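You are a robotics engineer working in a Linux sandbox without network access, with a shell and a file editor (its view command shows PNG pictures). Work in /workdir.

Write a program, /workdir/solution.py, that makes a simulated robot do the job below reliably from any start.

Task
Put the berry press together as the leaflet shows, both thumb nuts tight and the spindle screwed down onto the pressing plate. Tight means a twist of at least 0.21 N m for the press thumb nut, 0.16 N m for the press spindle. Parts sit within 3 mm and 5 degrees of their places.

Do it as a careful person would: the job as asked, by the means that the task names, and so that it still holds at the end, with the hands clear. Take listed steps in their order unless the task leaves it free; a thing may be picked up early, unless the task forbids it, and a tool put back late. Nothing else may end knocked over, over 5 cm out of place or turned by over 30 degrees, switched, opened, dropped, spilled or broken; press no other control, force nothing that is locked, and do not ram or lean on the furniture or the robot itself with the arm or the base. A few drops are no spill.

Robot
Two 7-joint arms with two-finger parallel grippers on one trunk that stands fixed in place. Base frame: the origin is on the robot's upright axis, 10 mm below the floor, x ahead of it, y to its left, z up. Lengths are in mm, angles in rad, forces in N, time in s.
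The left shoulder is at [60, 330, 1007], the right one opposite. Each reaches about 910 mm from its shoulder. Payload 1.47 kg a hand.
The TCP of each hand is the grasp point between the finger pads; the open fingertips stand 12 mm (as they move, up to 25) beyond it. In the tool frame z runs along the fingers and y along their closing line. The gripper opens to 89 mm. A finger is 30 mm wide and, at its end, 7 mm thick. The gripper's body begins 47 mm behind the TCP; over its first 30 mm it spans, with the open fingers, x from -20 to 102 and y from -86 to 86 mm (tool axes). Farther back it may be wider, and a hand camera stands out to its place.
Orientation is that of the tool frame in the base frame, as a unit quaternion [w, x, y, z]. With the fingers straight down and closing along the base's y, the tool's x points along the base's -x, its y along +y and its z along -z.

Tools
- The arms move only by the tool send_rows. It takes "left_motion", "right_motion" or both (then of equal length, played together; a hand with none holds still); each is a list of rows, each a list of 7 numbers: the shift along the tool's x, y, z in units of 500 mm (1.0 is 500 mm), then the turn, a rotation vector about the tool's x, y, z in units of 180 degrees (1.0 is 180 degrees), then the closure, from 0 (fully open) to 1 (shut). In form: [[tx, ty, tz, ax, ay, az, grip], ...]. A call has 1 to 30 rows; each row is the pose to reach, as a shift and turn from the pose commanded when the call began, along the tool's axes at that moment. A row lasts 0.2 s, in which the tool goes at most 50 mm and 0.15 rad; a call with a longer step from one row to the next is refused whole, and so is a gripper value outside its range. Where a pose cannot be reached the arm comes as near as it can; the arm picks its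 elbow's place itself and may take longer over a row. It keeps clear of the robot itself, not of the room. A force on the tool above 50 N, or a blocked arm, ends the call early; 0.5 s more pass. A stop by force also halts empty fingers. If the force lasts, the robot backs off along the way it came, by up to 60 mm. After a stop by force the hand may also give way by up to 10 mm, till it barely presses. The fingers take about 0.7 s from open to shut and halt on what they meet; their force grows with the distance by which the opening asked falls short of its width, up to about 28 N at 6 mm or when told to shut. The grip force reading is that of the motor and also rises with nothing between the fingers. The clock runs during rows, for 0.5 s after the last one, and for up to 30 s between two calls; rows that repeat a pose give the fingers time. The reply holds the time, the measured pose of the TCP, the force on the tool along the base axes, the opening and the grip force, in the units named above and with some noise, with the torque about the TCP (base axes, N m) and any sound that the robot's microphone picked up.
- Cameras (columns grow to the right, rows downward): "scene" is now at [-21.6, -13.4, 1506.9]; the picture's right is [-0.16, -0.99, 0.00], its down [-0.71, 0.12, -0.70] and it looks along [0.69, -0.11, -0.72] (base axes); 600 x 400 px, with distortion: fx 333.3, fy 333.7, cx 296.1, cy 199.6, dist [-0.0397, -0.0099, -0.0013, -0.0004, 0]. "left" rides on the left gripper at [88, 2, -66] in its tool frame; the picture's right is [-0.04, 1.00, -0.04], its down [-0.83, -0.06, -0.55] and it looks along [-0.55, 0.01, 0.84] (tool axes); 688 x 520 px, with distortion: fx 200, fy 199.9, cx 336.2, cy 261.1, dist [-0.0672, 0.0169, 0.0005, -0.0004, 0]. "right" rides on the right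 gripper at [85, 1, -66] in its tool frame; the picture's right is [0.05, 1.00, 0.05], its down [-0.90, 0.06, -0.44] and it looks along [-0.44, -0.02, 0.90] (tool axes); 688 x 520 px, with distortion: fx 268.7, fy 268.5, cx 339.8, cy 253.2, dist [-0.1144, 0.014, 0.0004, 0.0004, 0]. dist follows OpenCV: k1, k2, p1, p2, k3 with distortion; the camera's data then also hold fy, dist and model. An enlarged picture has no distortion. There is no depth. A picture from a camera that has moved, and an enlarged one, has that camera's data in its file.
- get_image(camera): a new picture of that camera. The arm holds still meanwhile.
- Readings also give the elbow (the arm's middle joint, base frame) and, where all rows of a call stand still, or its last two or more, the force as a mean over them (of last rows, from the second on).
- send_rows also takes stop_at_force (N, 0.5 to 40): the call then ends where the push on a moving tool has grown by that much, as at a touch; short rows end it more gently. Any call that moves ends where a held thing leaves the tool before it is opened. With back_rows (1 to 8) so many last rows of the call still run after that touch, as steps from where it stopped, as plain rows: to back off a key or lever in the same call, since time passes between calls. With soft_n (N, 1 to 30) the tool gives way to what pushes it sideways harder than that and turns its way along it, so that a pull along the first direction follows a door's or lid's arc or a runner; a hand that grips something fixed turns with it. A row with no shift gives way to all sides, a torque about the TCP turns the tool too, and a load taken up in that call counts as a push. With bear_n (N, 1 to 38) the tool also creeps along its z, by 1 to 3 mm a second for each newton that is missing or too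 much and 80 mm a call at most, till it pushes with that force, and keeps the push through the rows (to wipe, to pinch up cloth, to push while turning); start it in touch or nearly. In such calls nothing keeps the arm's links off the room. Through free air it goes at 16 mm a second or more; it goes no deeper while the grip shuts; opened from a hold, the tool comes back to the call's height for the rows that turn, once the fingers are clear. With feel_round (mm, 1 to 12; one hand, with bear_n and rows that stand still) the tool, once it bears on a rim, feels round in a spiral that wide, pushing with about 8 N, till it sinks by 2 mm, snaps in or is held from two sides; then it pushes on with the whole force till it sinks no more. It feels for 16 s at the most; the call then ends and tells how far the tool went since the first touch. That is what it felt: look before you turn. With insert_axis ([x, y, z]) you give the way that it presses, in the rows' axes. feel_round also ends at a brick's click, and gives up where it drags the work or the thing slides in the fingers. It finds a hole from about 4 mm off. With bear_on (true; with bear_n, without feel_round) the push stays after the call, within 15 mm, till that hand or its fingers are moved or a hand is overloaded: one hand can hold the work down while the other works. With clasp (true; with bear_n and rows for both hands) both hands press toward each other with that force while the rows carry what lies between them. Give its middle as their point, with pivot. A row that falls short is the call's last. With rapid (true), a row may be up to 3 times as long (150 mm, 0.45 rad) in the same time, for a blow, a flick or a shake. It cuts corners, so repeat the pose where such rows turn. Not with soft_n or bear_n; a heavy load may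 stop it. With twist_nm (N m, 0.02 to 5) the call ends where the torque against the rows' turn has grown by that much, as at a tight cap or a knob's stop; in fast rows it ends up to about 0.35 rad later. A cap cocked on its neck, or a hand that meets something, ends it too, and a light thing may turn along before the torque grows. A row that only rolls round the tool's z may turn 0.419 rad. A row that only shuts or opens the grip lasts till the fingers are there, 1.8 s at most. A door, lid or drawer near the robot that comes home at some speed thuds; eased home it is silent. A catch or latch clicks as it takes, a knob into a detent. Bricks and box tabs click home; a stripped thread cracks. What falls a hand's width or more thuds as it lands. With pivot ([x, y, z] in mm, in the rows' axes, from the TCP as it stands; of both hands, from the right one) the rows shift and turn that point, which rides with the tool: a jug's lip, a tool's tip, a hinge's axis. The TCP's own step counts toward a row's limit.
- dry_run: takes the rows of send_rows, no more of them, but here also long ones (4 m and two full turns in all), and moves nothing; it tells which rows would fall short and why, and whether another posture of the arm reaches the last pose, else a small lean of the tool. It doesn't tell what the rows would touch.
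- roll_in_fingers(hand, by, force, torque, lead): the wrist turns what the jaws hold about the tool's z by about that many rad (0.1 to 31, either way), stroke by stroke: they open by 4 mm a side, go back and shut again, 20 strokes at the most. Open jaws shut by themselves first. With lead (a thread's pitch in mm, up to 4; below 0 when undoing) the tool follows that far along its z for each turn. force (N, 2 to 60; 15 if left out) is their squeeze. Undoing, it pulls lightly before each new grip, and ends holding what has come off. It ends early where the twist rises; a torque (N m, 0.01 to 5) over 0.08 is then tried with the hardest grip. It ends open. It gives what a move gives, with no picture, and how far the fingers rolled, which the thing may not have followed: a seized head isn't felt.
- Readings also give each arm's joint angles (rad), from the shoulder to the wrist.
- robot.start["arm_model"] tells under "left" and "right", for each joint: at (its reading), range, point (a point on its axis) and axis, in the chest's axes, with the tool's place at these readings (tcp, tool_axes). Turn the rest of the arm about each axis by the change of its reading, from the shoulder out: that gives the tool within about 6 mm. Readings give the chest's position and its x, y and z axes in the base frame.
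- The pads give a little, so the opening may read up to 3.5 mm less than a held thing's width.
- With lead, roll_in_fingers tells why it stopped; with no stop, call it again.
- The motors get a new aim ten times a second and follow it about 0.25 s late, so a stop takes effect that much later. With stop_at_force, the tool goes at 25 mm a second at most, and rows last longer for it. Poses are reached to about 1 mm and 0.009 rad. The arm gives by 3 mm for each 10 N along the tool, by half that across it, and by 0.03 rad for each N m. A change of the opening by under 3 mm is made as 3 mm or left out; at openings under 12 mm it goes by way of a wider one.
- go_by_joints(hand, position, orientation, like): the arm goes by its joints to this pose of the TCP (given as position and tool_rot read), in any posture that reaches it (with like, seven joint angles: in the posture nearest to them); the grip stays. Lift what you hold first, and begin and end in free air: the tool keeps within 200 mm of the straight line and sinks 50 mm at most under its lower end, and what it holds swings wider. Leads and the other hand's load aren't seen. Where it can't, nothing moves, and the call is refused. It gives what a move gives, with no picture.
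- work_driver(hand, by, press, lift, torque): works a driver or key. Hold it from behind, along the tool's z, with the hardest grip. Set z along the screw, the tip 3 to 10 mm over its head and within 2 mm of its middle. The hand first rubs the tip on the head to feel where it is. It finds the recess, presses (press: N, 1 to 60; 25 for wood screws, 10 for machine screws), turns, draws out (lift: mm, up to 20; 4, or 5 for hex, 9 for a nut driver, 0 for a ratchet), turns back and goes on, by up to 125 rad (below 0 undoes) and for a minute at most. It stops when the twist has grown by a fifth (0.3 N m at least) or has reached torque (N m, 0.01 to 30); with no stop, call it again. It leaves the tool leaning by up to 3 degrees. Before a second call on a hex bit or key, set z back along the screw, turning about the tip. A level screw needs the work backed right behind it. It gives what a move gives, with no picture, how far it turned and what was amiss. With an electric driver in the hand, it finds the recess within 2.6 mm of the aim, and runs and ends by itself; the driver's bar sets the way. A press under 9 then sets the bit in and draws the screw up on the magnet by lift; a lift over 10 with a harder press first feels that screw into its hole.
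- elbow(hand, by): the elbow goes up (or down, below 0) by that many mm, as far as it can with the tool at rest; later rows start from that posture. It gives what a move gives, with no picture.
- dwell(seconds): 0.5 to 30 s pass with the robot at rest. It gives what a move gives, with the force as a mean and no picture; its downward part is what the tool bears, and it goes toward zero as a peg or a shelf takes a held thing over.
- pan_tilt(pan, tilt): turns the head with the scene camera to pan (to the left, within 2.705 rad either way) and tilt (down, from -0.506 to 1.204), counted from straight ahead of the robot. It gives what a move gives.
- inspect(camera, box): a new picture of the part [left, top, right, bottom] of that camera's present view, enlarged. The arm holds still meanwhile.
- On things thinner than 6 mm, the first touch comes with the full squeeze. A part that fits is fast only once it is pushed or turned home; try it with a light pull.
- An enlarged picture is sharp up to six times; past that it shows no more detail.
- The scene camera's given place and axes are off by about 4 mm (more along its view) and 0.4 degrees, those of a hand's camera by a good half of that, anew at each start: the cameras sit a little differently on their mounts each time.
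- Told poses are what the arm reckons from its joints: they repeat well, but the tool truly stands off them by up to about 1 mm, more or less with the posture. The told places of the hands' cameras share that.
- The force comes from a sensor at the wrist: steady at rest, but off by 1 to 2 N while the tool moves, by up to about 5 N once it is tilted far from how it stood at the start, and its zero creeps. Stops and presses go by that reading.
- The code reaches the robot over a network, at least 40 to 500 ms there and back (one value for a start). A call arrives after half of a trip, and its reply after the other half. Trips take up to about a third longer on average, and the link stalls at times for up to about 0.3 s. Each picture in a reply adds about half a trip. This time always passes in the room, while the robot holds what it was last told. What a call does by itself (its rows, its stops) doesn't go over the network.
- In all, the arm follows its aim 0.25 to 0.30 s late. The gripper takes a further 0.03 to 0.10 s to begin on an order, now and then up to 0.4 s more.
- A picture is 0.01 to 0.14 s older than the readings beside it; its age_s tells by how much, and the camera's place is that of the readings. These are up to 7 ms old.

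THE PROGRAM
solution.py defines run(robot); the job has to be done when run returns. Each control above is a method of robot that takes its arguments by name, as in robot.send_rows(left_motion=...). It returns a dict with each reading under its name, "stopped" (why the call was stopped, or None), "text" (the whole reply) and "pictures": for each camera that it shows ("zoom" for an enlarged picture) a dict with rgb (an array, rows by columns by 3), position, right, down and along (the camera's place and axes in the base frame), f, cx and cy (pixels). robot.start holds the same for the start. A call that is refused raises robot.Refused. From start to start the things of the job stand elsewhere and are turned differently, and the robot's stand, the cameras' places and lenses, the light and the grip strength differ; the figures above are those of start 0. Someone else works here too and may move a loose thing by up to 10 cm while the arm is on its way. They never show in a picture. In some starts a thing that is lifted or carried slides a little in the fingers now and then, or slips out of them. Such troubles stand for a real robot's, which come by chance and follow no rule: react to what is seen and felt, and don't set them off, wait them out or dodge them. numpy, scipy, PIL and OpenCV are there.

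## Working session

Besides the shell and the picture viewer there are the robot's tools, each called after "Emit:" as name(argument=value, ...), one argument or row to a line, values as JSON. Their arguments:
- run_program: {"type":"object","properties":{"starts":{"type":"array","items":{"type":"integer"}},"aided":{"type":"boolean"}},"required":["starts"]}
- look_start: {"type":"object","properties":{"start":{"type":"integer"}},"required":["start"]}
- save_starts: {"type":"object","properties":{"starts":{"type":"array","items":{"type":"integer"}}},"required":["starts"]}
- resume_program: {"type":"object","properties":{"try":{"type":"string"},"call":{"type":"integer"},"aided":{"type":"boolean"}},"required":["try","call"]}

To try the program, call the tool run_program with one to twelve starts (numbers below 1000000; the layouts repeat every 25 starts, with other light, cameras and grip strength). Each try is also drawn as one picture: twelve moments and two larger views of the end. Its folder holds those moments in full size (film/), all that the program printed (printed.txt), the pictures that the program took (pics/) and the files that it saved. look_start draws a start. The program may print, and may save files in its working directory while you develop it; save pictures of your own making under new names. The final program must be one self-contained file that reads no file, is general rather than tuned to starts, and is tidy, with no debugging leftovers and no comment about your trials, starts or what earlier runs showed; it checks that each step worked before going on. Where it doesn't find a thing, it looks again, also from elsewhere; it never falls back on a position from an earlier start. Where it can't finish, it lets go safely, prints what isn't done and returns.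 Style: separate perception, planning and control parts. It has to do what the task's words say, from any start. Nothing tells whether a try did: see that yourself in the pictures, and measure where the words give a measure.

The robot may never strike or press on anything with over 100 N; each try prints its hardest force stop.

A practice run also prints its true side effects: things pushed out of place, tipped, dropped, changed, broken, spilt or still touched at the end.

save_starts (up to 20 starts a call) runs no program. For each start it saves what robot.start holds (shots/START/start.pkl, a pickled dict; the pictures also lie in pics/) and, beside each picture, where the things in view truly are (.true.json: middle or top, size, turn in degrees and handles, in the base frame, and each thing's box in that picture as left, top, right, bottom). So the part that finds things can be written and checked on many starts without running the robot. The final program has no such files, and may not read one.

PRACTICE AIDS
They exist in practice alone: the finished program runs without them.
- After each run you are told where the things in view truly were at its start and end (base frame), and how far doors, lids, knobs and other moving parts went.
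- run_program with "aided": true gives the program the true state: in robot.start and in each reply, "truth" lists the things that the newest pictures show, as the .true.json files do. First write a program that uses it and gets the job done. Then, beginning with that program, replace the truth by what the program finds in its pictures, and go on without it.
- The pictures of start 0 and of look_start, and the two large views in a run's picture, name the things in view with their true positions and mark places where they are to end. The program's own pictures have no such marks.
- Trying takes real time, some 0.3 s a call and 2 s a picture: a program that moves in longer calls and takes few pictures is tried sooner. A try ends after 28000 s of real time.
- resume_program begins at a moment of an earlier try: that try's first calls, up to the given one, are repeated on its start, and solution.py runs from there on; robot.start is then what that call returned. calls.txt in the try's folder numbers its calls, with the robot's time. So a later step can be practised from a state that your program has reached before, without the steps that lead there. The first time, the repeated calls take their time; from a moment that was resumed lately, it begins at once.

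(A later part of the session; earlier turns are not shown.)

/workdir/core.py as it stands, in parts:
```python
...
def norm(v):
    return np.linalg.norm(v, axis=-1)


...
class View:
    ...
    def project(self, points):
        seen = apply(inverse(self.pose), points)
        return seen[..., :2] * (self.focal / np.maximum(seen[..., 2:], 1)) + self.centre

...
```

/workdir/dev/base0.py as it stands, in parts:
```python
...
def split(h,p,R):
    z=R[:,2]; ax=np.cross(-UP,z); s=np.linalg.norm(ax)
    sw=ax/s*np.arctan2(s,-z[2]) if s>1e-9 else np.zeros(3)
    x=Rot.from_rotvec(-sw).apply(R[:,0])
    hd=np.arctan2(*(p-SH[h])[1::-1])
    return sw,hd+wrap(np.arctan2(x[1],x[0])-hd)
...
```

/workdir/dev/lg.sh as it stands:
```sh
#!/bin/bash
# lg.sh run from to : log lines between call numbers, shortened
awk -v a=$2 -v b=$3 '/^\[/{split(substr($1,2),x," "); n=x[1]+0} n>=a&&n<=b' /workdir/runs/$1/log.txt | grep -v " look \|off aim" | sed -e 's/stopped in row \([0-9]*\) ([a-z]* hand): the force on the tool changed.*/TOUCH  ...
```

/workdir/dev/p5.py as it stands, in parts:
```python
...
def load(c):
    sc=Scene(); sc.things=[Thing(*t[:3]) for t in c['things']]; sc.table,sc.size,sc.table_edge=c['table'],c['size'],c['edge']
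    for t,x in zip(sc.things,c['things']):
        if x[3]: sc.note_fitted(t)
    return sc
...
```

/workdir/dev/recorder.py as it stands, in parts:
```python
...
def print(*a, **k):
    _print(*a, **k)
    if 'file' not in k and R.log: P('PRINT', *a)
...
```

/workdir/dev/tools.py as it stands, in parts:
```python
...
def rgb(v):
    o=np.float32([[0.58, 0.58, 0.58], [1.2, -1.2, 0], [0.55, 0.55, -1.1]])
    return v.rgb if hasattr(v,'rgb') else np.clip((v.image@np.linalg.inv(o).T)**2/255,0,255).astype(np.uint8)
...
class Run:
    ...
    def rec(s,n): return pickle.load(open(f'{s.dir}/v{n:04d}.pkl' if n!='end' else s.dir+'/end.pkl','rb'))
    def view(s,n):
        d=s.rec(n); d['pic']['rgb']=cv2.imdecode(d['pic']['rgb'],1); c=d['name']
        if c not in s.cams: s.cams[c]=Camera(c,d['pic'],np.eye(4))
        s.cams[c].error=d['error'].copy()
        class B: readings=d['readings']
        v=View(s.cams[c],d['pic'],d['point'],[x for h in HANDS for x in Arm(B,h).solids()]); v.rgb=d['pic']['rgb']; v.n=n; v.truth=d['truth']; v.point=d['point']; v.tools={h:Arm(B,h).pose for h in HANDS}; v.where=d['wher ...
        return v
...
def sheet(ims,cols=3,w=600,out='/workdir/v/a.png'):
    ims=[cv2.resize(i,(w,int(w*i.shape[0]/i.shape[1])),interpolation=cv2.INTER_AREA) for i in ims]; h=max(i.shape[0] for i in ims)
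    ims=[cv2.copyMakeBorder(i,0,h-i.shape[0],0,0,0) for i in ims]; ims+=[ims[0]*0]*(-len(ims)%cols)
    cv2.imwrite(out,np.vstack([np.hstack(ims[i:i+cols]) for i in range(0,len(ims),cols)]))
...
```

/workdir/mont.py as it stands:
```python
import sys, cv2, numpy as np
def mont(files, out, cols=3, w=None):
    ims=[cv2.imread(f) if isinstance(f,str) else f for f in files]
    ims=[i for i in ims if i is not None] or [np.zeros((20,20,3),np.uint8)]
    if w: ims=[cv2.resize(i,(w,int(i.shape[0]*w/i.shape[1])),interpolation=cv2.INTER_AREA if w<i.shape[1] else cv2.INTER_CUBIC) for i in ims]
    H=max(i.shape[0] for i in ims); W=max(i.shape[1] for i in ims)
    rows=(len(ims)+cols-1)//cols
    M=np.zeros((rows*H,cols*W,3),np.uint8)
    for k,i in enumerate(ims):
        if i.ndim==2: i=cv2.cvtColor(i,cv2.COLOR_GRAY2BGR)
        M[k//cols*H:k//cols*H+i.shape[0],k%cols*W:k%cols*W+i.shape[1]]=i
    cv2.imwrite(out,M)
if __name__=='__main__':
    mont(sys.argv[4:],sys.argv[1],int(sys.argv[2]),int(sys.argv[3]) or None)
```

Emit:
run_program(
  starts=[13,14,15,16,17,18,19,20,21,22,23,24],
)

```text
start 13: the program ran to its end; ended at 1209 s after 497 calls; force stops 0; side effects: none; picture: runs/030_start13/film.png
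truly, at the start (base frame, mm): press pan middle [869.0, -31.0, 825.0], turned -63.0 degrees; basket stave middle [542.0, 235.0, 789.0], turned 94.0 degrees; basket stave middle [546.0, 168.0, 789.0], turned 93.0 degrees; basket stave middle [584.0, 249.0, 789.0], turned 93.0 degrees; basket stave middle [587.0, 170.0, 789.0], turned 93.0 degrees; basket stave middle [625.0, 251.0, 789.0], turned -87.0 degrees; basket stave middle [629.0, 172.0, 789.0], turned -87.0 degrees; basket stave middle [667.0, 253.0, 789.0], turned -87.0 degrees; basket stave middle [671.0, 174.0, 789.0], turned -87.0 degrees; basket hoop middle [746.0, -408.0, 753.0], turned -84.0 degrees; pressing plate middle [732.0, -257.0, 791.0], turned -84.0 degrees; press beam middle [628.0, -365.0, 766.0], turned 85.0 degrees; press thumb nut middle [698.0, 441.0, 738.0], turned -21.0 degrees; press thumb nut middle [576.0, 326.0, 749.0], turned -126.0 degrees; press spindle middle [677.0, 317.0, 757.0], turned -110.0 degrees; stave board middle [635.0, 237.0, 753.0], turned -87.0 degrees
truly, at the end (base frame, mm): press pan middle [582.0, -64.0, 825.0], turned -85.0 degrees; basket stave middle [579.0, -117.0, 817.0], turned 162.0 degrees; basket stave middle [621.0, -113.0, 817.0], turned 27.0 degrees; basket stave middle [546.0, -89.0, 817.0], turned 117.0 degrees; basket stave middle [648.0, -80.0, 817.0], turned 72.0 degrees; basket stave middle [541.0, -47.0, 817.0], turned -107.0 degrees; basket stave middle [612.0, -10.0, 817.0], turned -18.0 degrees; basket stave middle [569.0, -14.0, 817.0], turned -153.0 degrees; basket stave middle [645.0, -38.0, 817.0], turned -63.0 degrees; basket hoop middle [595.0, -63.0, 858.0], turned -156.0 degrees; pressing plate middle [596.0, -63.0,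 834.0], turned -54.0 degrees; press beam middle [596.0, -63.0, 900.0], turned 95.0 degrees; press thumb nut middle [604.0, -161.0, 913.0], turned 83.0 degrees; press thumb nut middle [587.0, 34.0, 913.0], turned 34.0 degrees; press spindle middle [596.0, -63.0, 926.0], turned 93.0 degrees
the plate isn't where it should be; looking again
The press is together, with the nuts and the spindle tight.
real 1953s cpu 72s

start 14: the program ran to its end; ended at 2064 s after 825 calls; force stops 0; side effects: none; picture: runs/030_start14/film.png
truly, at the start (base frame, mm): press pan middle [790.0, -378.0, 844.0], turned -108.0 degrees; basket stave middle [586.0, -27.0, 806.0], turned 75.0 degrees; basket stave middle [554.0, -87.0, 806.0], turned 78.0 degrees; basket stave middle [613.0, -17.0, 806.0], turned 78.0 degrees; basket stave middle [596.0, -96.0, 806.0], turned 78.0 degrees; basket stave middle [655.0, -25.0, 806.0], turned -102.0 degrees; basket stave middle [638.0, -105.0, 806.0], turned -102.0 degrees; basket stave middle [697.0, -34.0, 806.0], turned -102.0 degrees; basket stave middle [680.0, -113.0, 806.0], turned -102.0 degrees; basket hoop middle [552.0, -709.0, 767.0], turned -103.0 degrees; pressing plate middle [573.0, -542.0, 806.0], turned -162.0 degrees; press beam middle [455.0, -629.0, 779.0], turned 85.0 degrees; press thumb nut middle [725.0, 103.0, 755.0], turned 63.0 degrees; press thumb nut middle [637.0, 141.0, 755.0], turned -60.0 degrees; press spindle middle [779.0, -14.0, 774.0], turned 114.0 degrees; stave board middle [661.0, -41.0, 769.0], turned -102.0 degrees
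truly, at the end (base frame, mm): press pan middle [530.0, -272.0, 844.0], turned -114.0 degrees; basket stave middle [502.0, -317.0, 836.0], turned -46.0 degrees; basket stave middle [600.0, -278.0, 836.0], turned -91.0 degrees; basket stave middle [503.0, -236.0, 836.0], turned 44.0 degrees; basket stave middle [486.0, -276.0, 836.0], turned 89.0 degrees; basket stave middle [582.0, -318.0, 836.0], turned -136.0 degrees; basket stave middle [542.0, -334.0, 836.0], turned 179.0 degrees; basket stave middle [544.0, -220.0, 836.0], turned 179.0 degrees; basket stave middle [584.0, -237.0, 836.0], turned 134.0 degrees; basket hoop middle [543.0, -277.0, 877.0], turned -115.0 degrees; pressing plate middle [543.0, -276.0, 853.0], turned -159.0 degrees; press beam middle [543.0, -277.0, 921.0], turned -113.0 degrees; press thumb nut middle [583.0, -185.0, 934.0], turned -90.0 degrees; press thumb nut middle [503.0, -369.0, 934.0], turned 66.0 degrees; press spindle middle [543.0, -277.0, 947.0], turned 22.0 degrees; hoop board middle [529.0, -629.0, 757.0], turned -103.0 degrees
the stave slipped out of the right hand; looking again
the plate slipped out of the right hand; looking again
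the plate isn't where it should be; looking again
the nut isn't where it should be; looking again
the nut slipped out of the left hand; looking again
the spindle is stuck; looking again
The press is together, with the nuts and the spindle tight.
real 3280s cpu 386s

start 15: the program ran to its end; ended at 1248 s after 513 calls; force stops 0; side effects: none; picture: runs/030_start15/film.png
truly, at the start (base frame, mm): press pan middle [771.0, -259.0, 834.0], turned -101.0 degrees; basket stave middle [577.0, 86.0, 797.0], turned 82.0 degrees; basket stave middle [566.0, 7.0, 797.0], turned 82.0 degrees; basket stave middle [617.0, 63.0, 797.0], turned 82.0 degrees; basket stave middle [590.0, 2.0, 797.0], turned 87.0 degrees; basket stave middle [661.0, 74.0, 797.0], turned -98.0 degrees; basket stave middle [649.0, -4.0, 797.0], turned -98.0 degrees; basket stave middle [702.0, 68.0, 797.0], turned -98.0 degrees; basket stave middle [691.0, -10.0, 797.0], turned -98.0 degrees; basket hoop middle [592.0, -593.0, 761.0], turned -98.0 degrees; pressing plate middle [616.0, -447.0, 799.0], turned -98.0 degrees; press beam middle [480.0, -503.0, 773.0], turned 78.0 degrees; press thumb nut middle [578.0, 188.0, 758.0], turned -7.0 degrees; press thumb nut middle [657.0, 217.0, 747.0], turned 56.0 degrees; press spindle middle [775.0, 208.0, 755.0], turned -90.0 degrees; hoop board middle [561.0, -523.0, 751.0], turned -98.0 degrees
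truly, at the end (base frame, mm): press pan middle [567.0, -185.0, 834.0], turned -111.0 degrees; basket stave middle [581.0, -245.0, 826.0], turned 1.0 degrees; basket stave middle [636.0, -189.0, 826.0], turned -89.0 degrees; basket stave middle [618.0, -149.0, 826.0], turned -44.0 degrees; basket stave middle [541.0, -230.0, 826.0], turned -44.0 degrees; basket stave middle [538.0, -151.0, 826.0], turned -134.0 degrees; basket stave middle [620.0, -228.0, 826.0], turned -134.0 degrees; basket stave middle [524.0, -191.0, 826.0], turned -89.0 degrees; basket stave middle [578.0, -134.0, 826.0], turned -179.0 degrees; basket hoop middle [580.0, -190.0, 867.0], turned 17.0 degrees; pressing plate middle [580.0, -190.0, 844.0], turned -63.0 degrees; press beam middle [580.0, -189.0, 910.0], turned -111.0 degrees; press thumb nut middle [544.0, -281.0, 923.0], turned -58.0 degrees; press thumb nut middle [615.0, -98.0, 923.0], turned -39.0 degrees; press spindle middle [580.0, -189.0, 935.0], turned -16.0 degrees; hoop board middle [561.0, -523.0, 751.0], turned -98.0 degrees
The press is together, with the nuts and the spindle tight.
real 2079s cpu 67s

start 16: the program ran to its end; ended at 1160 s after 472 calls; force stops 0; side effects: none; picture: runs/030_start16/film.png
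truly, at the start (base frame, mm): press pan middle [799.0, -95.0, 844.0], turned -98.0 degrees; basket stave middle [583.0, 199.0, 805.0], turned 95.0 degrees; basket stave middle [591.0, 116.0, 805.0], turned 95.0 degrees; basket stave middle [627.0, 203.0, 805.0], turned 95.0 degrees; basket stave middle [635.0, 120.0, 805.0], turned 95.0 degrees; basket stave middle [671.0, 207.0, 805.0], turned -85.0 degrees; basket stave middle [679.0, 124.0, 805.0], turned -85.0 degrees; basket stave middle [715.0, 212.0, 805.0], turned -85.0 degrees; basket stave middle [723.0, 129.0, 805.0], turned -85.0 degrees; basket hoop middle [773.0, -456.0, 767.0], turned -81.0 degrees; pressing plate middle [752.0, -309.0, 807.0], turned -81.0 degrees; press beam middle [657.0, -405.0, 780.0], turned 96.0 degrees; press thumb nut middle [575.0, 294.0, 764.0], turned -85.0 degrees; press thumb nut middle [759.0, 360.0, 753.0], turned -147.0 degrees; press spindle middle [586.0, 371.0, 761.0], turned -29.0 degrees
truly, at the end (base frame, mm): press pan middle [619.0, -102.0, 844.0], turned -87.0 degrees; basket stave middle [576.0, -82.0, 836.0], turned 71.0 degrees; basket stave middle [658.0, -154.0, 836.0], turned 26.0 degrees; basket stave middle [607.0, -49.0, 836.0], turned -154.0 degrees; basket stave middle [688.0, -121.0, 836.0], turned 71.0 degrees; basket stave middle [652.0, -46.0, 836.0], turned -19.0 degrees; basket stave middle [579.0, -127.0, 836.0], turned -64.0 degrees; basket stave middle [613.0, -157.0, 836.0], turned -19.0 degrees; basket stave middle [685.0, -76.0, 836.0], turned -64.0 degrees; basket hoop middle [633.0, -101.0, 879.0], turned -66.0 degrees; pressing plate middle [634.0, -102.0, 854.0], turned -55.0 degrees; press beam middle [633.0, -101.0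, 923.0], turned -87.0 degrees; press thumb nut middle [627.0, 1.0, 937.0], turned 140.0 degrees; press thumb nut middle [638.0, -204.0, 937.0], turned 135.0 degrees; press spindle middle [633.0, -101.0, 950.0], turned 95.0 degrees
The press is together, with the nuts and the spindle tight.
real 1867s cpu 64s

start 17: the program ran to its end; ended at 2389 s after 837 calls; force stops 0; side effects: none; picture: runs/030_start17/film.png
truly, at the start (base frame, mm): press pan middle [847.0, -193.0, 839.0], turned -95.0 degrees; basket stave middle [576.0, 110.0, 803.0], turned 89.0 degrees; basket stave middle [575.0, 31.0, 803.0], turned 89.0 degrees; basket stave middle [617.0, 109.0, 803.0], turned 89.0 degrees; basket stave middle [616.0, 30.0, 803.0], turned 90.0 degrees; basket stave middle [659.0, 109.0, 803.0], turned -91.0 degrees; basket stave middle [658.0, 30.0, 803.0], turned -91.0 degrees; basket stave middle [701.0, 108.0, 803.0], turned -91.0 degrees; basket stave middle [700.0, 29.0, 803.0], turned -91.0 degrees; basket hoop middle [680.0, -533.0, 767.0], turned -90.0 degrees; pressing plate middle [683.0, -381.0, 805.0], turned -90.0 degrees; press beam middle [575.0, -458.0, 780.0], turned -106.0 degrees; press thumb nut middle [638.0, 262.0, 753.0], turned 77.0 degrees; press thumb nut middle [743.0, 208.0, 764.0], turned -179.0 degrees; press spindle middle [756.0, 136.0, 779.0], turned -9.0 degrees; stave board middle [668.0, 95.0, 767.0], turned -91.0 degrees
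truly, at the end (base frame, mm): 
Stopping: the spindle was not found
Not done: 1 x spindle not in place
real 3706s cpu 773s

start 18: the program ran to its end; ended at 1320 s after 477 calls; force stops 0; side effects: none; picture: runs/030_start18/film.png
truly, at the start (base frame, mm): press pan middle [858.0, -176.0, 835.0], turned -96.0 degrees; basket stave middle [592.0, 134.0, 798.0], turned 86.0 degrees; basket stave middle [590.0, 76.0, 798.0], turned 87.0 degrees; basket stave middle [637.0, 166.0, 798.0], turned 88.0 degrees; basket stave middle [631.0, 74.0, 798.0], turned 87.0 degrees; basket stave middle [678.0, 151.0, 798.0], turned -93.0 degrees; basket stave middle [673.0, 71.0, 798.0], turned -93.0 degrees; basket stave middle [720.0, 148.0, 798.0], turned -93.0 degrees; basket stave middle [715.0, 69.0, 798.0], turned -93.0 degrees; basket hoop middle [693.0, -546.0, 760.0], turned -93.0 degrees; pressing plate middle [706.0, -374.0, 799.0], turned -93.0 degrees; press beam middle [543.0, -445.0, 772.0], turned -93.0 degrees; press thumb nut middle [647.0, 297.0, 748.0], turned -45.0 degrees; press thumb nut middle [727.0, 282.0, 748.0], turned 117.0 degrees; press spindle middle [784.0, 199.0, 766.0], turned 98.0 degrees
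truly, at the end (base frame, mm): press pan middle [600.0, -115.0, 835.0], turned -104.0 degrees; basket stave middle [658.0, -151.0, 827.0], turned 53.0 degrees; basket stave middle [622.0, -173.0, 827.0], turned 8.0 degrees; basket stave middle [604.0, -63.0, 827.0], turned -171.0 degrees; basket stave middle [668.0, -110.0, 827.0], turned 99.0 degrees; basket stave middle [558.0, -126.0, 827.0], turned -81.0 degrees; basket stave middle [568.0, -85.0, 827.0], turned -126.0 degrees; basket stave middle [646.0, -74.0, 827.0], turned -36.0 degrees; basket stave middle [580.0, -163.0, 827.0], turned -36.0 degrees; basket hoop middle [614.0, -118.0, 868.0], turned -62.0 degrees; pressing plate middle [614.0, -118.0, 844.0], turned -73.0 degrees; press beam middle [613.0, -118.0, 910.0], turned 76.0 degrees; press thumb nut middle [590.0, -213.0, 923.0], turned -164.0 degrees; press thumb nut middle [636.0, -23.0, 923.0], turned 10.0 degrees; press spindle middle [613.0, -118.0, 936.0], turned -2.0 degrees; hoop board middle [652.0, -468.0, 751.0], turned -93.0 degrees
The press is together, with the nuts and the spindle tight.
real 2174s cpu 70s

start 19: the program ran to its end; ended at 1222 s after 503 calls; force stops 0; side effects: none; picture: runs/030_start19/film.png
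truly, at the start (base frame, mm): press pan middle [801.0, 0.0, 826.0], turned -84.0 degrees; basket stave middle [541.0, 249.0, 789.0], turned 101.0 degrees; basket stave middle [532.0, 184.0, 789.0], turned 99.0 degrees; basket stave middle [560.0, 269.0, 789.0], turned -80.0 degrees; basket stave middle [574.0, 191.0, 789.0], turned 99.0 degrees; basket stave middle [602.0, 276.0, 789.0], turned -81.0 degrees; basket stave middle [615.0, 198.0, 789.0], turned -81.0 degrees; basket stave middle [644.0, 283.0, 789.0], turned -81.0 degrees; basket stave middle [657.0, 205.0, 789.0], turned -81.0 degrees; basket hoop middle [756.0, -383.0, 752.0], turned -78.0 degrees; pressing plate middle [724.0, -215.0, 790.0], turned -78.0 degrees; press beam middle [629.0, -344.0, 764.0], turned 101.0 degrees; press thumb nut middle [523.0, 366.0, 750.0], turned -74.0 degrees; press thumb nut middle [552.0, 329.0, 750.0], turned 131.0 degrees; press spindle middle [629.0, 446.0, 746.0], turned 134.0 degrees; hoop board middle [702.0, -318.0, 742.0], turned -78.0 degrees
truly, at the end (base frame, mm): press pan middle [582.0, -51.0, 826.0], turned -75.0 degrees; basket stave middle [650.0, -56.0, 818.0], turned 82.0 degrees; basket stave middle [587.0, -104.0, 818.0], turned 172.0 degrees; basket stave middle [629.0, -93.0, 818.0], turned -143.0 degrees; basket stave middle [640.0, -14.0, 818.0], turned 127.0 degrees; basket stave middle [539.0, -41.0, 818.0], turned -98.0 degrees; basket stave middle [603.0, 7.0, 818.0], turned -8.0 degrees; basket stave middle [561.0, -3.0, 818.0], turned -143.0 degrees; basket stave middle [550.0, -82.0, 818.0], turned -53.0 degrees; basket hoop middle [595.0, -48.0, 859.0], turned -7.0 degrees; pressing plate middle [595.0, -48.0, 835.0],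 turned -64.0 degrees; press beam middle [596.0, -48.0, 902.0], turned -75.0 degrees; press thumb nut middle [620.0, -143.0, 915.0], turned -92.0 degrees; press thumb nut middle [570.0, 47.0, 915.0], turned 116.0 degrees; press spindle middle [596.0, -48.0, 927.0], turned 39.0 degrees
The press is together, with the nuts and the spindle tight.
real 2063s cpu 68s

start 20: the program ran to its end; ended at 1382 s after 576 calls; force stops 0; side effects: none; picture: runs/030_start20/film.png
truly, at the start (base frame, mm): press pan middle [851.0, -35.0, 836.0], turned -85.0 degrees; basket stave middle [525.0, 266.0, 796.0], turned 95.0 degrees; basket stave middle [532.0, 182.0, 796.0], turned 95.0 degrees; basket stave middle [569.0, 270.0, 796.0], turned 95.0 degrees; basket stave middle [577.0, 186.0, 796.0], turned 95.0 degrees; basket stave middle [614.0, 274.0, 796.0], turned -85.0 degrees; basket stave middle [622.0, 190.0, 796.0], turned -85.0 degrees; basket stave middle [659.0, 278.0, 796.0], turned -85.0 degrees; basket stave middle [666.0, 194.0, 796.0], turned -85.0 degrees; basket hoop middle [746.0, -398.0, 756.0], turned -85.0 degrees; pressing plate middle [736.0, -242.0, 797.0], turned -85.0 degrees; press beam middle [603.0, -328.0, 769.0], turned -84.0 degrees; press thumb nut middle [721.0, 422.0, 742.0], turned 66.0 degrees; press thumb nut middle [619.0, 397.0, 745.0], turned -117.0 degrees; press spindle middle [796.0, 397.0, 751.0], turned -109.0 degrees; hoop board middle [700.0, -333.0, 746.0], turned -85.0 degrees
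truly, at the end (base frame, mm): press pan middle [574.0, -55.0, 836.0], turned -81.0 degrees; basket stave middle [602.0, 6.0, 827.0], turned 167.0 degrees; basket stave middle [619.0, -103.0, 827.0], turned 32.0 degrees; basket stave middle [530.0, -39.0, 827.0], turned 77.0 degrees; basket stave middle [646.0, -67.0, 827.0], turned 77.0 degrees; basket stave middle [557.0, -3.0, 827.0], turned 32.0 degrees; basket stave middle [639.0, -21.0, 827.0], turned -58.0 degrees; basket stave middle [574.0, -110.0, 827.0], turned -13.0 degrees; basket stave middle [538.0, -84.0, 827.0], turned -58.0 degrees; basket hoop middle [589.0, -53.0, 870.0], turned -123.0 degrees; pressing plate middle [589.0, -53.0, 845.0], turned -65.0 degrees; press beam middle [589.0, -53.0, 916.0], turned 99.0 degrees; press thumb nut middle [571.0, 50.0, 930.0], turned 60.0 degrees; press thumb nut middle [605.0, -156.0, 930.0], turned 81.0 degrees; press spindle middle [589.0, -53.0, 943.0], turned 137.0 degrees
the spindle isn't where it should be; looking again
The press is together, with the nuts and the spindle tight.
real 2216s cpu 85s

start 21: the program ran to its end; ended at 1214 s after 514 calls; force stops 0; side effects: none; picture: runs/030_start21/film.png
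truly, at the start (base frame, mm): press pan middle [787.0, -372.0, 844.0], turned -102.0 degrees; basket stave middle [563.0, -25.0, 807.0], turned -100.0 degrees; basket stave middle [564.0, -116.0, 807.0], turned 84.0 degrees; basket stave middle [588.0, -24.0, 807.0], turned 83.0 degrees; basket stave middle [590.0, -113.0, 807.0], turned 79.0 degrees; basket stave middle [647.0, -41.0, 807.0], turned -101.0 degrees; basket stave middle [632.0, -121.0, 807.0], turned -101.0 degrees; basket stave middle [689.0, -50.0, 807.0], turned -101.0 degrees; basket stave middle [674.0, -129.0, 807.0], turned -101.0 degrees; basket hoop middle [569.0, -734.0, 769.0], turned -101.0 degrees; pressing plate middle [585.0, -591.0, 808.0], turned -141.0 degrees; press beam middle [457.0, -611.0, 782.0], turned -107.0 degrees; press thumb nut middle [678.0, 102.0, 755.0], turned 148.0 degrees; press thumb nut middle [558.0, 101.0, 755.0], turned 106.0 degrees; press spindle middle [770.0, 55.0, 768.0], turned -97.0 degrees; stave board middle [654.0, -57.0, 770.0], turned -101.0 degrees
truly, at the end (base frame, mm): press pan middle [532.0, -294.0, 844.0], turned -106.0 degrees; basket stave middle [510.0, -343.0, 836.0], turned 141.0 degrees; basket stave middle [602.0, -292.0, 836.0], turned -84.0 degrees; basket stave middle [501.0, -263.0, 836.0], turned 51.0 degrees; basket stave middle [488.0, -304.0, 836.0], turned 96.0 degrees; basket stave middle [580.0, -254.0, 836.0], turned 141.0 degrees; basket stave middle [589.0, -334.0, 836.0], turned -129.0 degrees; basket stave middle [539.0, -242.0, 836.0], turned -174.0 degrees; basket stave middle [551.0, -355.0, 836.0], turned -174.0 degrees; basket hoop middle [545.0, -299.0, 877.0], turned -152.0 degrees; pressing plate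 middle [546.0, -298.0, 853.0], turned -113.0 degrees; press beam middle [545.0, -299.0, 921.0], turned 74.0 degrees; press thumb nut middle [517.0, -394.0, 934.0], turned -91.0 degrees; press thumb nut middle [573.0, -202.0, 934.0], turned 160.0 degrees; press spindle middle [545.0, -299.0, 947.0], turned 72.0 degrees; hoop board middle [539.0, -651.0, 759.0], turned -101.0 degrees
The press is together, with the nuts and the spindle tight.
real 2044s cpu 74s

start 22: the program ran to its end; ended at 1252 s after 474 calls; force stops 0; side effects: none; picture: runs/030_start22/film.png
truly, at the start (base frame, mm): press pan middle [771.0, -108.0, 843.0], turned -94.0 degrees; basket stave middle [579.0, 203.0, 805.0], turned 90.0 degrees; basket stave middle [578.0, 120.0, 805.0], turned 89.0 degrees; basket stave middle [622.0, 203.0, 805.0], turned 90.0 degrees; basket stave middle [622.0, 120.0, 805.0], turned 90.0 degrees; basket stave middle [666.0, 203.0, 805.0], turned -90.0 degrees; basket stave middle [666.0, 120.0, 805.0], turned -90.0 degrees; basket stave middle [709.0, 203.0, 805.0], turned -90.0 degrees; basket stave middle [709.0, 120.0, 805.0], turned -90.0 degrees; basket hoop middle [714.0, -492.0, 766.0], turned -90.0 degrees; pressing plate middle [738.0, -332.0, 805.0], turned 170.0 degrees; press beam middle [587.0, -405.0, 774.0], turned -130.0 degrees; press thumb nut middle [600.0, 331.0, 753.0], turned -14.0 degrees; press thumb nut middle [753.0, 344.0, 753.0], turned -20.0 degrees; press spindle middle [676.0, 341.0, 761.0], turned -19.0 degrees
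truly, at the end (base frame, mm): press pan middle [592.0, -83.0, 843.0], turned -100.0 degrees; basket stave middle [593.0, -29.0, 835.0], turned -168.0 degrees; basket stave middle [618.0, -142.0, 835.0], turned 12.0 degrees; basket stave middle [548.0, -98.0, 835.0], turned 103.0 degrees; basket stave middle [654.0, -117.0, 835.0], turned 57.0 degrees; basket stave middle [556.0, -55.0, 835.0], turned -123.0 degrees; basket stave middle [636.0, -37.0, 835.0], turned -33.0 degrees; basket stave middle [574.0, -134.0, 835.0], turned -33.0 degrees; basket stave middle [661.0, -73.0, 835.0], turned -78.0 degrees; basket hoop middle [606.0, -85.0, 877.0], turned -66.0 degrees; pressing plate middle [605.0, -85.0, 853.0], turned -167.0 degrees; press beam middle [605.0, -87.0, 921.0], turned -100.0 degrees; press thumb nut middle [587.0, -186.0, 935.0], turned -112.0 degrees; press thumb nut middle [623.0, 14.0, 935.0], turned 136.0 degrees; press spindle middle [605.0, -87.0, 948.0], turned 26.0 degrees; hoop board middle [674.0, -417.0, 756.0], turned -90.0 degrees
The press is together, with the nuts and the spindle tight.
real 2099s cpu 81s

start 23: the program ran to its end; ended at 1376 s after 473 calls; force stops 0; side effects: none; picture: runs/030_start23/film.png
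truly, at the start (base frame, mm): press pan middle [860.0, -59.0, 829.0], turned -75.0 degrees; basket stave middle [527.0, 232.0, 792.0], turned 98.0 degrees; basket stave middle [538.0, 154.0, 792.0], turned 98.0 degrees; basket stave middle [569.0, 238.0, 792.0], turned 98.0 degrees; basket stave middle [579.0, 160.0, 792.0], turned 98.0 degrees; basket stave middle [610.0, 243.0, 792.0], turned -82.0 degrees; basket stave middle [621.0, 165.0, 792.0], turned -82.0 degrees; basket stave middle [651.0, 249.0, 792.0], turned -82.0 degrees; basket stave middle [662.0, 171.0, 792.0], turned -82.0 degrees; basket hoop middle [764.0, -430.0, 755.0], turned -79.0 degrees; pressing plate middle [737.0, -276.0, 793.0], turned -79.0 degrees; press beam middle [615.0, -393.0, 767.0], turned -71.0 degrees; press thumb nut middle [714.0, 306.0, 753.0], turned -148.0 degrees; press thumb nut middle [666.0, 375.0, 742.0], turned 14.0 degrees; press spindle middle [506.0, 389.0, 750.0], turned 172.0 degrees
truly, at the end (base frame, mm): press pan middle [586.0, -61.0, 829.0], turned -92.0 degrees; basket stave middle [579.0, -10.0, 821.0], turned -160.0 degrees; basket stave middle [618.0, -114.0, 821.0], turned 20.0 degrees; basket stave middle [549.0, -38.0, 821.0], turned 65.0 degrees; basket stave middle [649.0, -85.0, 821.0], turned 65.0 degrees; basket stave middle [547.0, -80.0, 821.0], turned -70.0 degrees; basket stave middle [576.0, -112.0, 821.0], turned -25.0 degrees; basket stave middle [623.0, -12.0, 821.0], turned -25.0 degrees; basket stave middle [651.0, -43.0, 821.0], turned -70.0 degrees; basket hoop middle [600.0, -61.0, 861.0], turned -2.0 degrees; pressing plate middle [600.0, -61.0, 838.0], turned -59.0 degrees; press beam middle [599.0, -61.0, 903.0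], turned 87.0 degrees; press thumb nut middle [603.0, 36.0, 916.0], turned -52.0 degrees; press thumb nut middle [595.0, -159.0, 916.0], turned -8.0 degrees; press spindle middle [599.0, -61.0, 929.0], turned 166.0 degrees
The press is together, with the nuts and the spindle tight.
real 2167s cpu 64s

start 24: the program ran to its end; ended at 1362 s after 499 calls; force stops 0; side effects: none; picture: runs/030_start24/film.png
truly, at the start (base frame, mm): press pan middle [723.0, -398.0, 841.0], turned -97.0 degrees; basket stave middle [567.0, -28.0, 804.0], turned 76.0 degrees; basket stave middle [565.0, -113.0, 804.0], turned 77.0 degrees; basket stave middle [610.0, -28.0, 804.0], turned 77.0 degrees; basket stave middle [606.0, -122.0, 804.0], turned 77.0 degrees; basket stave middle [666.0, -53.0, 804.0], turned -103.0 degrees; basket stave middle [648.0, -131.0, 804.0], turned -103.0 degrees; basket stave middle [707.0, -62.0, 804.0], turned -103.0 degrees; basket stave middle [689.0, -141.0, 804.0], turned -103.0 degrees; basket hoop middle [572.0, -736.0, 766.0], turned -97.0 degrees; pressing plate middle [595.0, -579.0, 805.0], turned -97.0 degrees; press beam middle [450.0, -660.0, 778.0], turned 85.0 degrees; press thumb nut middle [802.0, 52.0, 753.0], turned 153.0 degrees; press thumb nut middle [599.0, 109.0, 753.0], turned 158.0 degrees; press spindle middle [736.0, 15.0, 772.0], turned -49.0 degrees; hoop board middle [543.0, -662.0, 756.0], turned -97.0 degrees
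truly, at the end (base frame, mm): press pan middle [535.0, -298.0, 841.0], turned -119.0 degrees; basket stave middle [539.0, -360.0, 833.0], turned -7.0 degrees; basket stave middle [502.0, -339.0, 833.0], turned -52.0 degrees; basket stave middle [582.0, -349.0, 833.0], turned 38.0 degrees; basket stave middle [590.0, -270.0, 833.0], turned -52.0 degrees; basket stave middle [602.0, -311.0, 833.0], turned 83.0 degrees; basket stave middle [553.0, -249.0, 833.0], turned 173.0 degrees; basket stave middle [511.0, -260.0, 833.0], turned -142.0 degrees; basket stave middle [490.0, -298.0, 833.0], turned -97.0 degrees; basket hoop middle [546.0, -305.0, 874.0], turned -12.0 degrees; pressing plate middle [547.0, -305.0, 851.0], turned -75.0 degrees; press beam middle [547.0, -305.0, 917.0], turned -119.0 degrees; press thumb nut middle [594.0, -218.0, 930.0], turned 69.0 degrees; press thumb nut middle [498.0, -391.0, 930.0], turned -17.0 degrees; press spindle middle [547.0, -305.0, 943.0], turned -54.0 degrees; hoop board middle [543.0, -662.0, 756.0], turned -97.0 degrees
the plate slipped out of the right hand; looking again
The press is together, with the nuts and the spindle tight.
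real 2140s cpu 70s
```

```bash
cd /workdir; cp -r src src_030; grep -A1 "search.*spindle" runs/030_start17/log.txt | grep -v "^--" | paste - - | sed 's/  */ /g' | cut -c1-150 | head -12; cd dev; cat show.py
```

```text
[80 171s] search 3.6s spindle [76, 78, 80]	 spindle [758.5 135.4 772.3] yaw 85.9 tilt 77.1 s 0.921 m 0.45/427
[91 198s] search 3.5s spindle [82, 84, 91]	 spindle [759.6 132.7 772.9] yaw 71.9 tilt 78.4 s 0.921 m 0.44/286
[97 210s] search 3.6s spindle [93, 95, 97]	 spindle [758.4 131.4 768.2] yaw 98.4 tilt 89.7 s 0.921 m 0.48/439
[103 222s] search 6.2s spindle [99, 101, 103]	 spindle [757.2 136.8 772.6] yaw 61.0 tilt 77.8 s 0.921 m 0.46/358
[449 1088s] search 12.0s spindle [443, 445, 447, 449]	 spindle [828.8 115.8 788.7] yaw 151.3 tilt 179.3 s 0.921 m 0.66/573
[465 1146s] search 6.2s spindle [458, 460, 462, 465]	 spindle [922.5 148.8 764.7] yaw -76.0 tilt 88.3 s 0.921 m 0.37/605
[465 1146s] search 14.8s spindle [458, 460, 462, 465]	 spindle [933.7 154.5 775.1] yaw -156.3 tilt 55.4 s 0.921 m 0.42/499
[474 1186s] search 12.1s spindle [468, 470, 472, 474]	 spindle [900.1 119.1 772.9] yaw 96.9 tilt 75.3 s 0.921 m 0.39/616
[474 1186s] search 25.8s spindle [468, 470, 472, 474]	 spindle [932.5 155.9 774.3] yaw -157.7 tilt 54.9 s 0.921 m 0.45/460
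[483 1233s] search 3.9s spindle [477, 479, 481, 483]	 spindle [882.4 189.6 765.7] yaw -1.1 tilt 88.8 s 0.921 m 0.32/634
[483 1233s] search 7.6s spindle [477, 479, 481, 483]	 spindle [849.1 134.9 771.6] yaw 49.0 tilt 67.9 s 0.921 m 0.34/562
[492 1262s] search 11.8s spindle [486, 488, 490, 492]	 spindle [840.9 140.7 769.3] yaw -153.0 tilt 66.6 s 0.921 m 0.33/257
# show.py run kind n... : crops round the thing of this kind nearest the view's point, with the scene as it was after (next record)
from tools import *
r=Run(sys.argv[1]); kind=sys.argv[2]; ims=[]
ns=[int(a) for a in sys.argv[3:] if a.isdigit()]
for n in ns:
    v=r.view(n); sc=r.scene(n)
    ts=sorted(sc.all(kind),key=lambda t:norm(t.middle-v.point))[:1] if kind!='all' else sc.things
    im=draw(v,ts if 'raw' not in sys.argv else [],sc.things,1); cv2.putText(im,f'{n} {v.camera.name}',(5,18),0,.6,(255,255,0),2); ims.append(cv2.resize(im,(640,int(640*im.shape[0]/im.shape[1]))))
ims=[cv2.copyMakeBorder(i,0,484-i.shape[0],0,0,0) for i in ims]; ims+=[ims[0]*0]*(-len(ims)%3)
cv2.imwrite('/workdir/v/a.png',np.vstack([np.hstack(ims[i:i+3]) for i in range(0,len(ims),3)]))
```

```bash
cd /workdir; dev/lg.sh 030_start17 449 457 200; cd dev; cat > t5.py <<'EOF'
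from tools import *
r=Run('030_start17'); ims=[]
for ns,p in (((76,78,80),(756,136,779)),((443,445,447),(810,120,779))):
    for n in ns:
        v=r.view(n); u=v.project(np.array(p,float)); ims.append(cv2.getRectSubPix(v.rgb[...,::-1].copy(),(300,300),tuple(map(float,u))))
sheet(ims,3,400)
EOF
python3 t5.py
```

```text
[449 1088s] fit 0.1s [443, 445, 447, 449]
 rack [668.1 94.6 766. ] yaw -0.7 tilt 0.3 s 0.921 m 0.81/1167
[449 1088s] refit 0.4s [443, 445, 447, 449]
 spindle [ 610. -157. 958.2] yaw -9.3 tilt 0.2 s 0.921 m 0.05/44
[449 1088s] search 12.0s spindle [443, 445, 447, 449]
 spindle [828.8 115.8 788.7] yaw 151.3 tilt 179.3 s 0.921 m 0.66/573
[449 1088s] plan_move 4.9s spindle [828.8 115.8 788.7] yaw 151.3 tilt 179.3 s 0.921 m 0.66/573 NONE
[449 1088s] plan_push 5.6s spindle [828.8 115.8 788.7] yaw 151.3 tilt 179.3 s 0.921 m 0.66/573 -> left [803.4 100.1 797.9] [821.7 131.1 797.9] z [ 0.4 -0.4 -0.8]
[450 1116s] s left 20 [786.6, 116.3, 830.3] F [-0.9, -1.5, -1.6] gap 0.0 
[451 1118s] s left 2 {8} [786.8, 117.8, 830.7] F [-1.0, -1.5, -1.6] gap 0.0 
[452 1118s] s left 2 {8} [786.7, 116.7, 829.6] F [-1.0, -1.4, -1.7] gap 0.0 
[453 1121s] s left 8 {5} [802.7, 99.3, 798.3] F [-1.3, -1.6, -1.9] gap 0.0 
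[454 1124s] s left 8 {7} [821.8, 129.8, 796.4] F [-1.0, -1.5, -1.7] gap 0.0 
[455 1126s] s left 5 [804.8, 147.3, 830.3] F [-0.8, -1.5, -1.5] gap 0.0 
[456 1131s] s left 20 [754.8, 111.7, 927.2] F [-0.9, -0.7, -2.1] gap 0.0 
[457 1134s] s left 12 [725.3, 90.1, 985.2] F [-0.7, -0.4, -2.6] gap 0.0 
```

View /workdir/v/a.png

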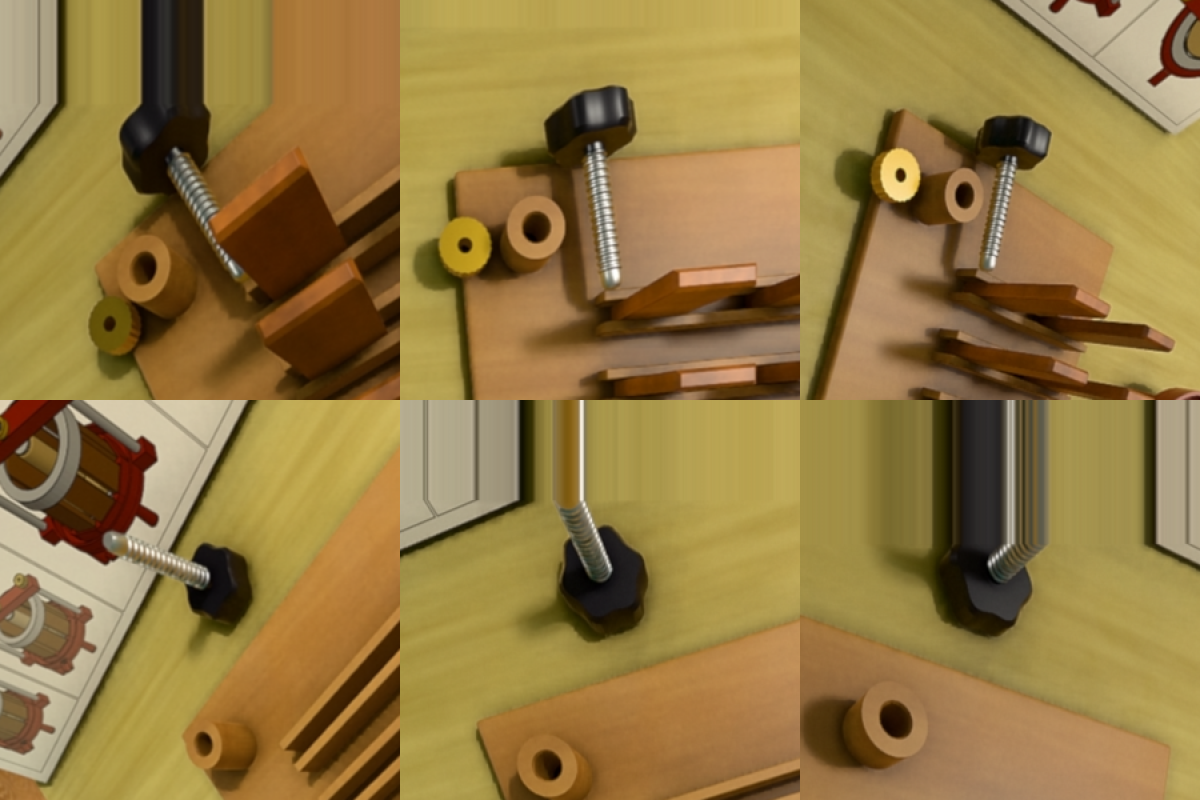

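```bash
cd /workdir/dev; cat > t6.py <<'EOF'
from tools import *
r=Run('030_start17'); ims=[]; p=np.array((780,130,779.))
for n in r.ns:
    if not 104<n<443: continue
    d=r.rec(n)
    if norm(d['point']-p)>130 or d['name']!='left' and d['name']!='scene': continue
    v=r.view(n); im=v.rgb[...,::-1].copy(); cv2.putText(im,f'{n} {v.camera.name}',(5,38),0,1.2,(255,255,0),3); ims.append(im); print(n,d['point'],v.where)
sheet(ims,4,300)
EOF
python3 t6.py; grep plan_move ../runs/030_start17/log.txt | sed 's/yaw.*->/->/' | cut -c1-110
```

```text
132 [699.3  29.3 793. ] assemble>act>carry>take>measure>watch
133 [699.3  29.3 793. ] assemble>act>carry>take>measure>watch
155 [658.8 107.9 793. ] assemble>act>carry>take>measure>watch
156 [658.8 107.9 793. ] assemble>act>carry>take>measure>watch
175 [700.2 107.5 793. ] assemble>act>carry>take>measure>watch
176 [700.2 107.5 793. ] assemble>act>carry>take>measure>watch
403 [742.9 207.7 753.6] assemble>act>carry>take>measure>watch
404 [742.9 207.7 753.6] assemble>act>carry>take>measure>watch
[103 222s] plan_move 0.1s stave [657.8  29.8 803. ] -> right tilt 7 w 9 goal [ 579.7 -204.1  785.2] on pan
[126 267s] plan_move 0.1s stave [699.3  29.3 803. ] -> left tilt 14 w 9 goal [ 596.7 -104.1  785. ] on pan
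[152 310s] plan_move 0.1s stave [658.8 107.9 803. ] -> left tilt 0 w 9 goal [ 562.3 -127.9  784.9] on pan
[173 339s] plan_move 0.1s stave [700.2 107.5 803. ] -> left tilt 7 w 9 goal [ 554.9 -169.5  784.8] on pan
[196 370s] plan_move 0.1s stave [617.5 108.4 803. ] -> right tilt 7 w 9 goal [ 661.9 -145.2  784.7] on pan
[223 417s] plan_move 0.1s stave [616.5  30.4 803. ] -> right tilt 0 w 9 goal [ 638.6 -110.3  784.6] on pan
[247 450s] plan_move 0.1s stave [576.  109.1 803. ] -> right tilt 0 w 9 goal [ 656.2 -186.2  784.5] on pan
[271 484s] plan_move 0.1s stave [575.   30.9 803. ] -> right tilt 0 w 9 goal [ 621.7 -211.1  784.5] on pan
[292 512s] plan_move 0.4s hoop [ 679.8 -532.8  767.1] -> right tilt 0 w 20 goal [ 609.1 -157.7  861.8] on pan
[316 544s] plan_move 0.1s plate [ 681.7 -381.3  802.8] -> right tilt 0 w 33 goal [ 608.7 -157.5  801.8] on pan
[339 578s] plan_move 0.0s beam [ 574.5 -458.   780.3] -> right tilt 0 w 29 goal [ 608.9 -157.3  900.9] on pan
[359 605s] plan_move 0.2s nut [638.6 261.5 752.5] -> left tilt 8 w 27 goal [625.1 -61.9 927.3] on pan
[398 835s] plan_move 0.3s nut [742.9 207.7 763.6] -> left tilt 32 w 27 goal [ 593.9 -252.   927.3] on pan
[449 1088s] plan_move 4.9s spindle [828.8 115.8 788.7] yaw 151.3 tilt 179.3 s 0.921 m 0.66/573 NONE
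```

Emit:
save_starts(
  starts=[100,101,102,103,104,105,106,107,108,109,110,111,112,113,114,115,116,117,118,119],
)

```text
shots/100: start.pkl, pics/000_scene.true.json, pics/000_right.true.json, pics/000_left.true.json
shots/101: start.pkl, pics/000_scene.true.json, pics/000_right.true.json, pics/000_left.true.json
shots/102: start.pkl, pics/000_scene.true.json, pics/000_right.true.json, pics/000_left.true.json
shots/103: start.pkl, pics/000_scene.true.json, pics/000_right.true.json, pics/000_left.true.json
shots/104: start.pkl, pics/000_scene.true.json, pics/000_right.true.json, pics/000_left.true.json
shots/105: start.pkl, pics/000_scene.true.json, pics/000_right.true.json, pics/000_left.true.json
shots/106: start.pkl, pics/000_scene.true.json, pics/000_right.true.json, pics/000_left.true.json
shots/107: start.pkl, pics/000_scene.true.json, pics/000_right.true.json, pics/000_left.true.json
shots/108: start.pkl, pics/000_scene.true.json, pics/000_right.true.json, pics/000_left.true.json
shots/109: start.pkl, pics/000_scene.true.json, pics/000_right.true.json, pics/000_left.true.json
shots/110: start.pkl, pics/000_scene.true.json, pics/000_right.true.json, pics/000_left.true.json
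shots/111: start.pkl, pics/000_scene.true.json, pics/000_right.true.json, pics/000_left.true.json
shots/112: start.pkl, pics/000_scene.true.json, pics/000_right.true.json, pics/000_left.true.json
shots/113: start.pkl, pics/000_scene.true.json, pics/000_right.true.json, pics/000_left.true.json
shots/114: start.pkl, pics/000_scene.true.json, pics/000_right.true.json, pics/000_left.true.json
shots/115: start.pkl, pics/000_scene.true.json, pics/000_right.true.json, pics/000_left.true.json
shots/116: start.pkl, pics/000_scene.true.json, pics/000_right.true.json, pics/000_left.true.json
shots/117: start.pkl, pics/000_scene.true.json, pics/000_right.true.json, pics/000_left.true.json
shots/118: start.pkl, pics/000_scene.true.json, pics/000_right.true.json, pics/000_left.true.json
shots/119: start.pkl, pics/000_scene.true.json, pics/000_right.true.json, pics/000_left.true.json
```

View /workdir/v/a.png

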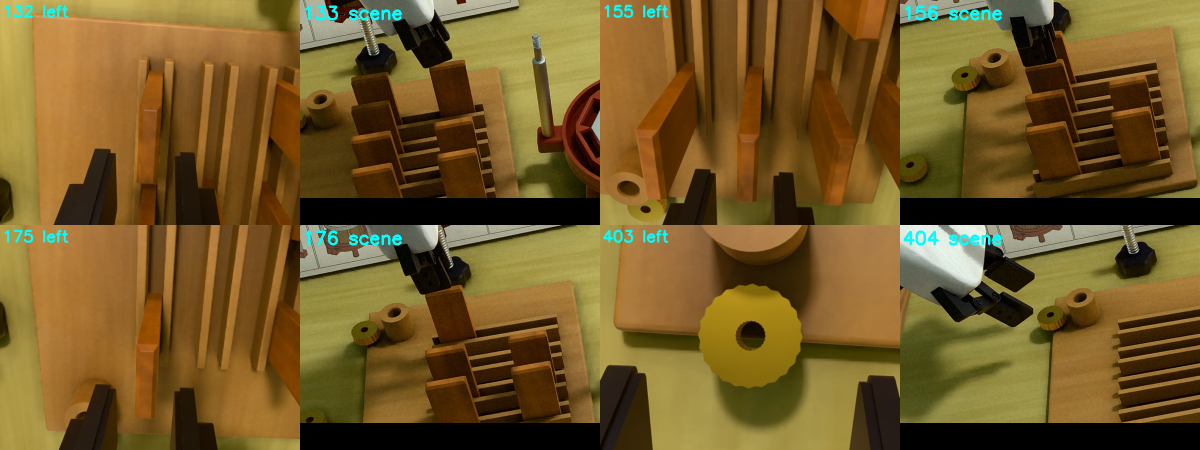

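```bash
cd /workdir/dev; cat > st.py <<'EOF'
# st.py lo hi [all]: unusual start poses in saved starts (height of middle over the table / tilt)
import json,glob,sys,numpy as np
lo,hi=int(sys.argv[1]),int(sys.argv[2])
for s in range(lo,hi):
    T={}
    for f in glob.glob(f'/workdir/shots/{s}/pics/*.true.json'):
        j=json.load(open(f))
        for t in (j['things'] if isinstance(j,dict) else j): T[t['name'],tuple(t['centre'])]=t
    if not T: continue
    g=lambda n:[t for (k,_),t in T.items() if k==n]
    st=g('basket stave'); ref=g('press pan') or st
    if not ref: print(s,'?'); continue
    if g('press pan'): p=g('press pan')[0]; table=p['centre'][2]-p['size'][2]/2
    else: table=st[0]['centre'][2]-.62*max(st[0]['size'])
    out=[]
    for n,ok in (('press spindle',lambda h,t:(t<2 and h>45) or (64<t<88 and h<33)),('press thumb nut',lambda h,t:t<3 and h<22),('press beam',lambda h,t:t<2),('basket hoop',lambda h,t:t<2),('pressing plate',lambda h,t:t<2),('basket stave',lambda h,t:t<4 and 53<h<66)):
        for t in g(n):
            h=t['centre'][2]-table; d=min(np.hypot(t['centre'][0]-60,t['centre'][1]-y) for y in(330,-330))
            if not ok(h,t.get('tilt',0)) or d>775 or (sys.argv[3:] and n=='press spindle'): out.append(f"{n.split()[-1]} {t['centre'][0]:.0f},{t['centre'][1]:.0f} h{h:.0f} t{t.get('tilt',0):.0f} d{d:.0f}")
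    if out: print(s,f'(L{s%25})',' | '.join(out))
EOF
python3 st.py 100 120 all
```

```text
100 (L0) spindle 656,309 h22 t66 d596
101 (L1) spindle 766,300 h20 t86 d707
102 (L2) spindle 668,395 h16 t76 d611
103 (L3) spindle 535,163 h23 t67 d504
104 (L4) spindle 533,383 h16 t76 d476
105 (L5) spindle 829,182 h16 t76 d783
106 (L6) spindle 585,281 h21 t67 d527
107 (L7) spindle 577,304 h15 t76 d518
108 (L8) spindle 537,174 h22 t66 d502
109 (L9) spindle 744,275 h56 t0 d686
110 (L10) spindle 689,427 h16 t76 d636 | nut 520,305 h10 t25 d461 | beam 589,-349 h30 t3 d529
111 (L11) spindle 642,230 h16 t76 d591 | beam 493,-557 h30 t4 d489
112 (L12) spindle 650,216 h16 t76 d601
113 (L13) spindle 677,317 h26 t76 d617
114 (L14) spindle 779,-14 h27 t76 d785
115 (L15) spindle 775,208 h16 t76 d725
116 (L16) spindle 586,371 h16 t76 d528
117 (L17) spindle 756,136 h34 t92 d723
118 (L18) spindle 784,199 h26 t76 d736
119 (L19) spindle 629,446 h15 t76 d581
```

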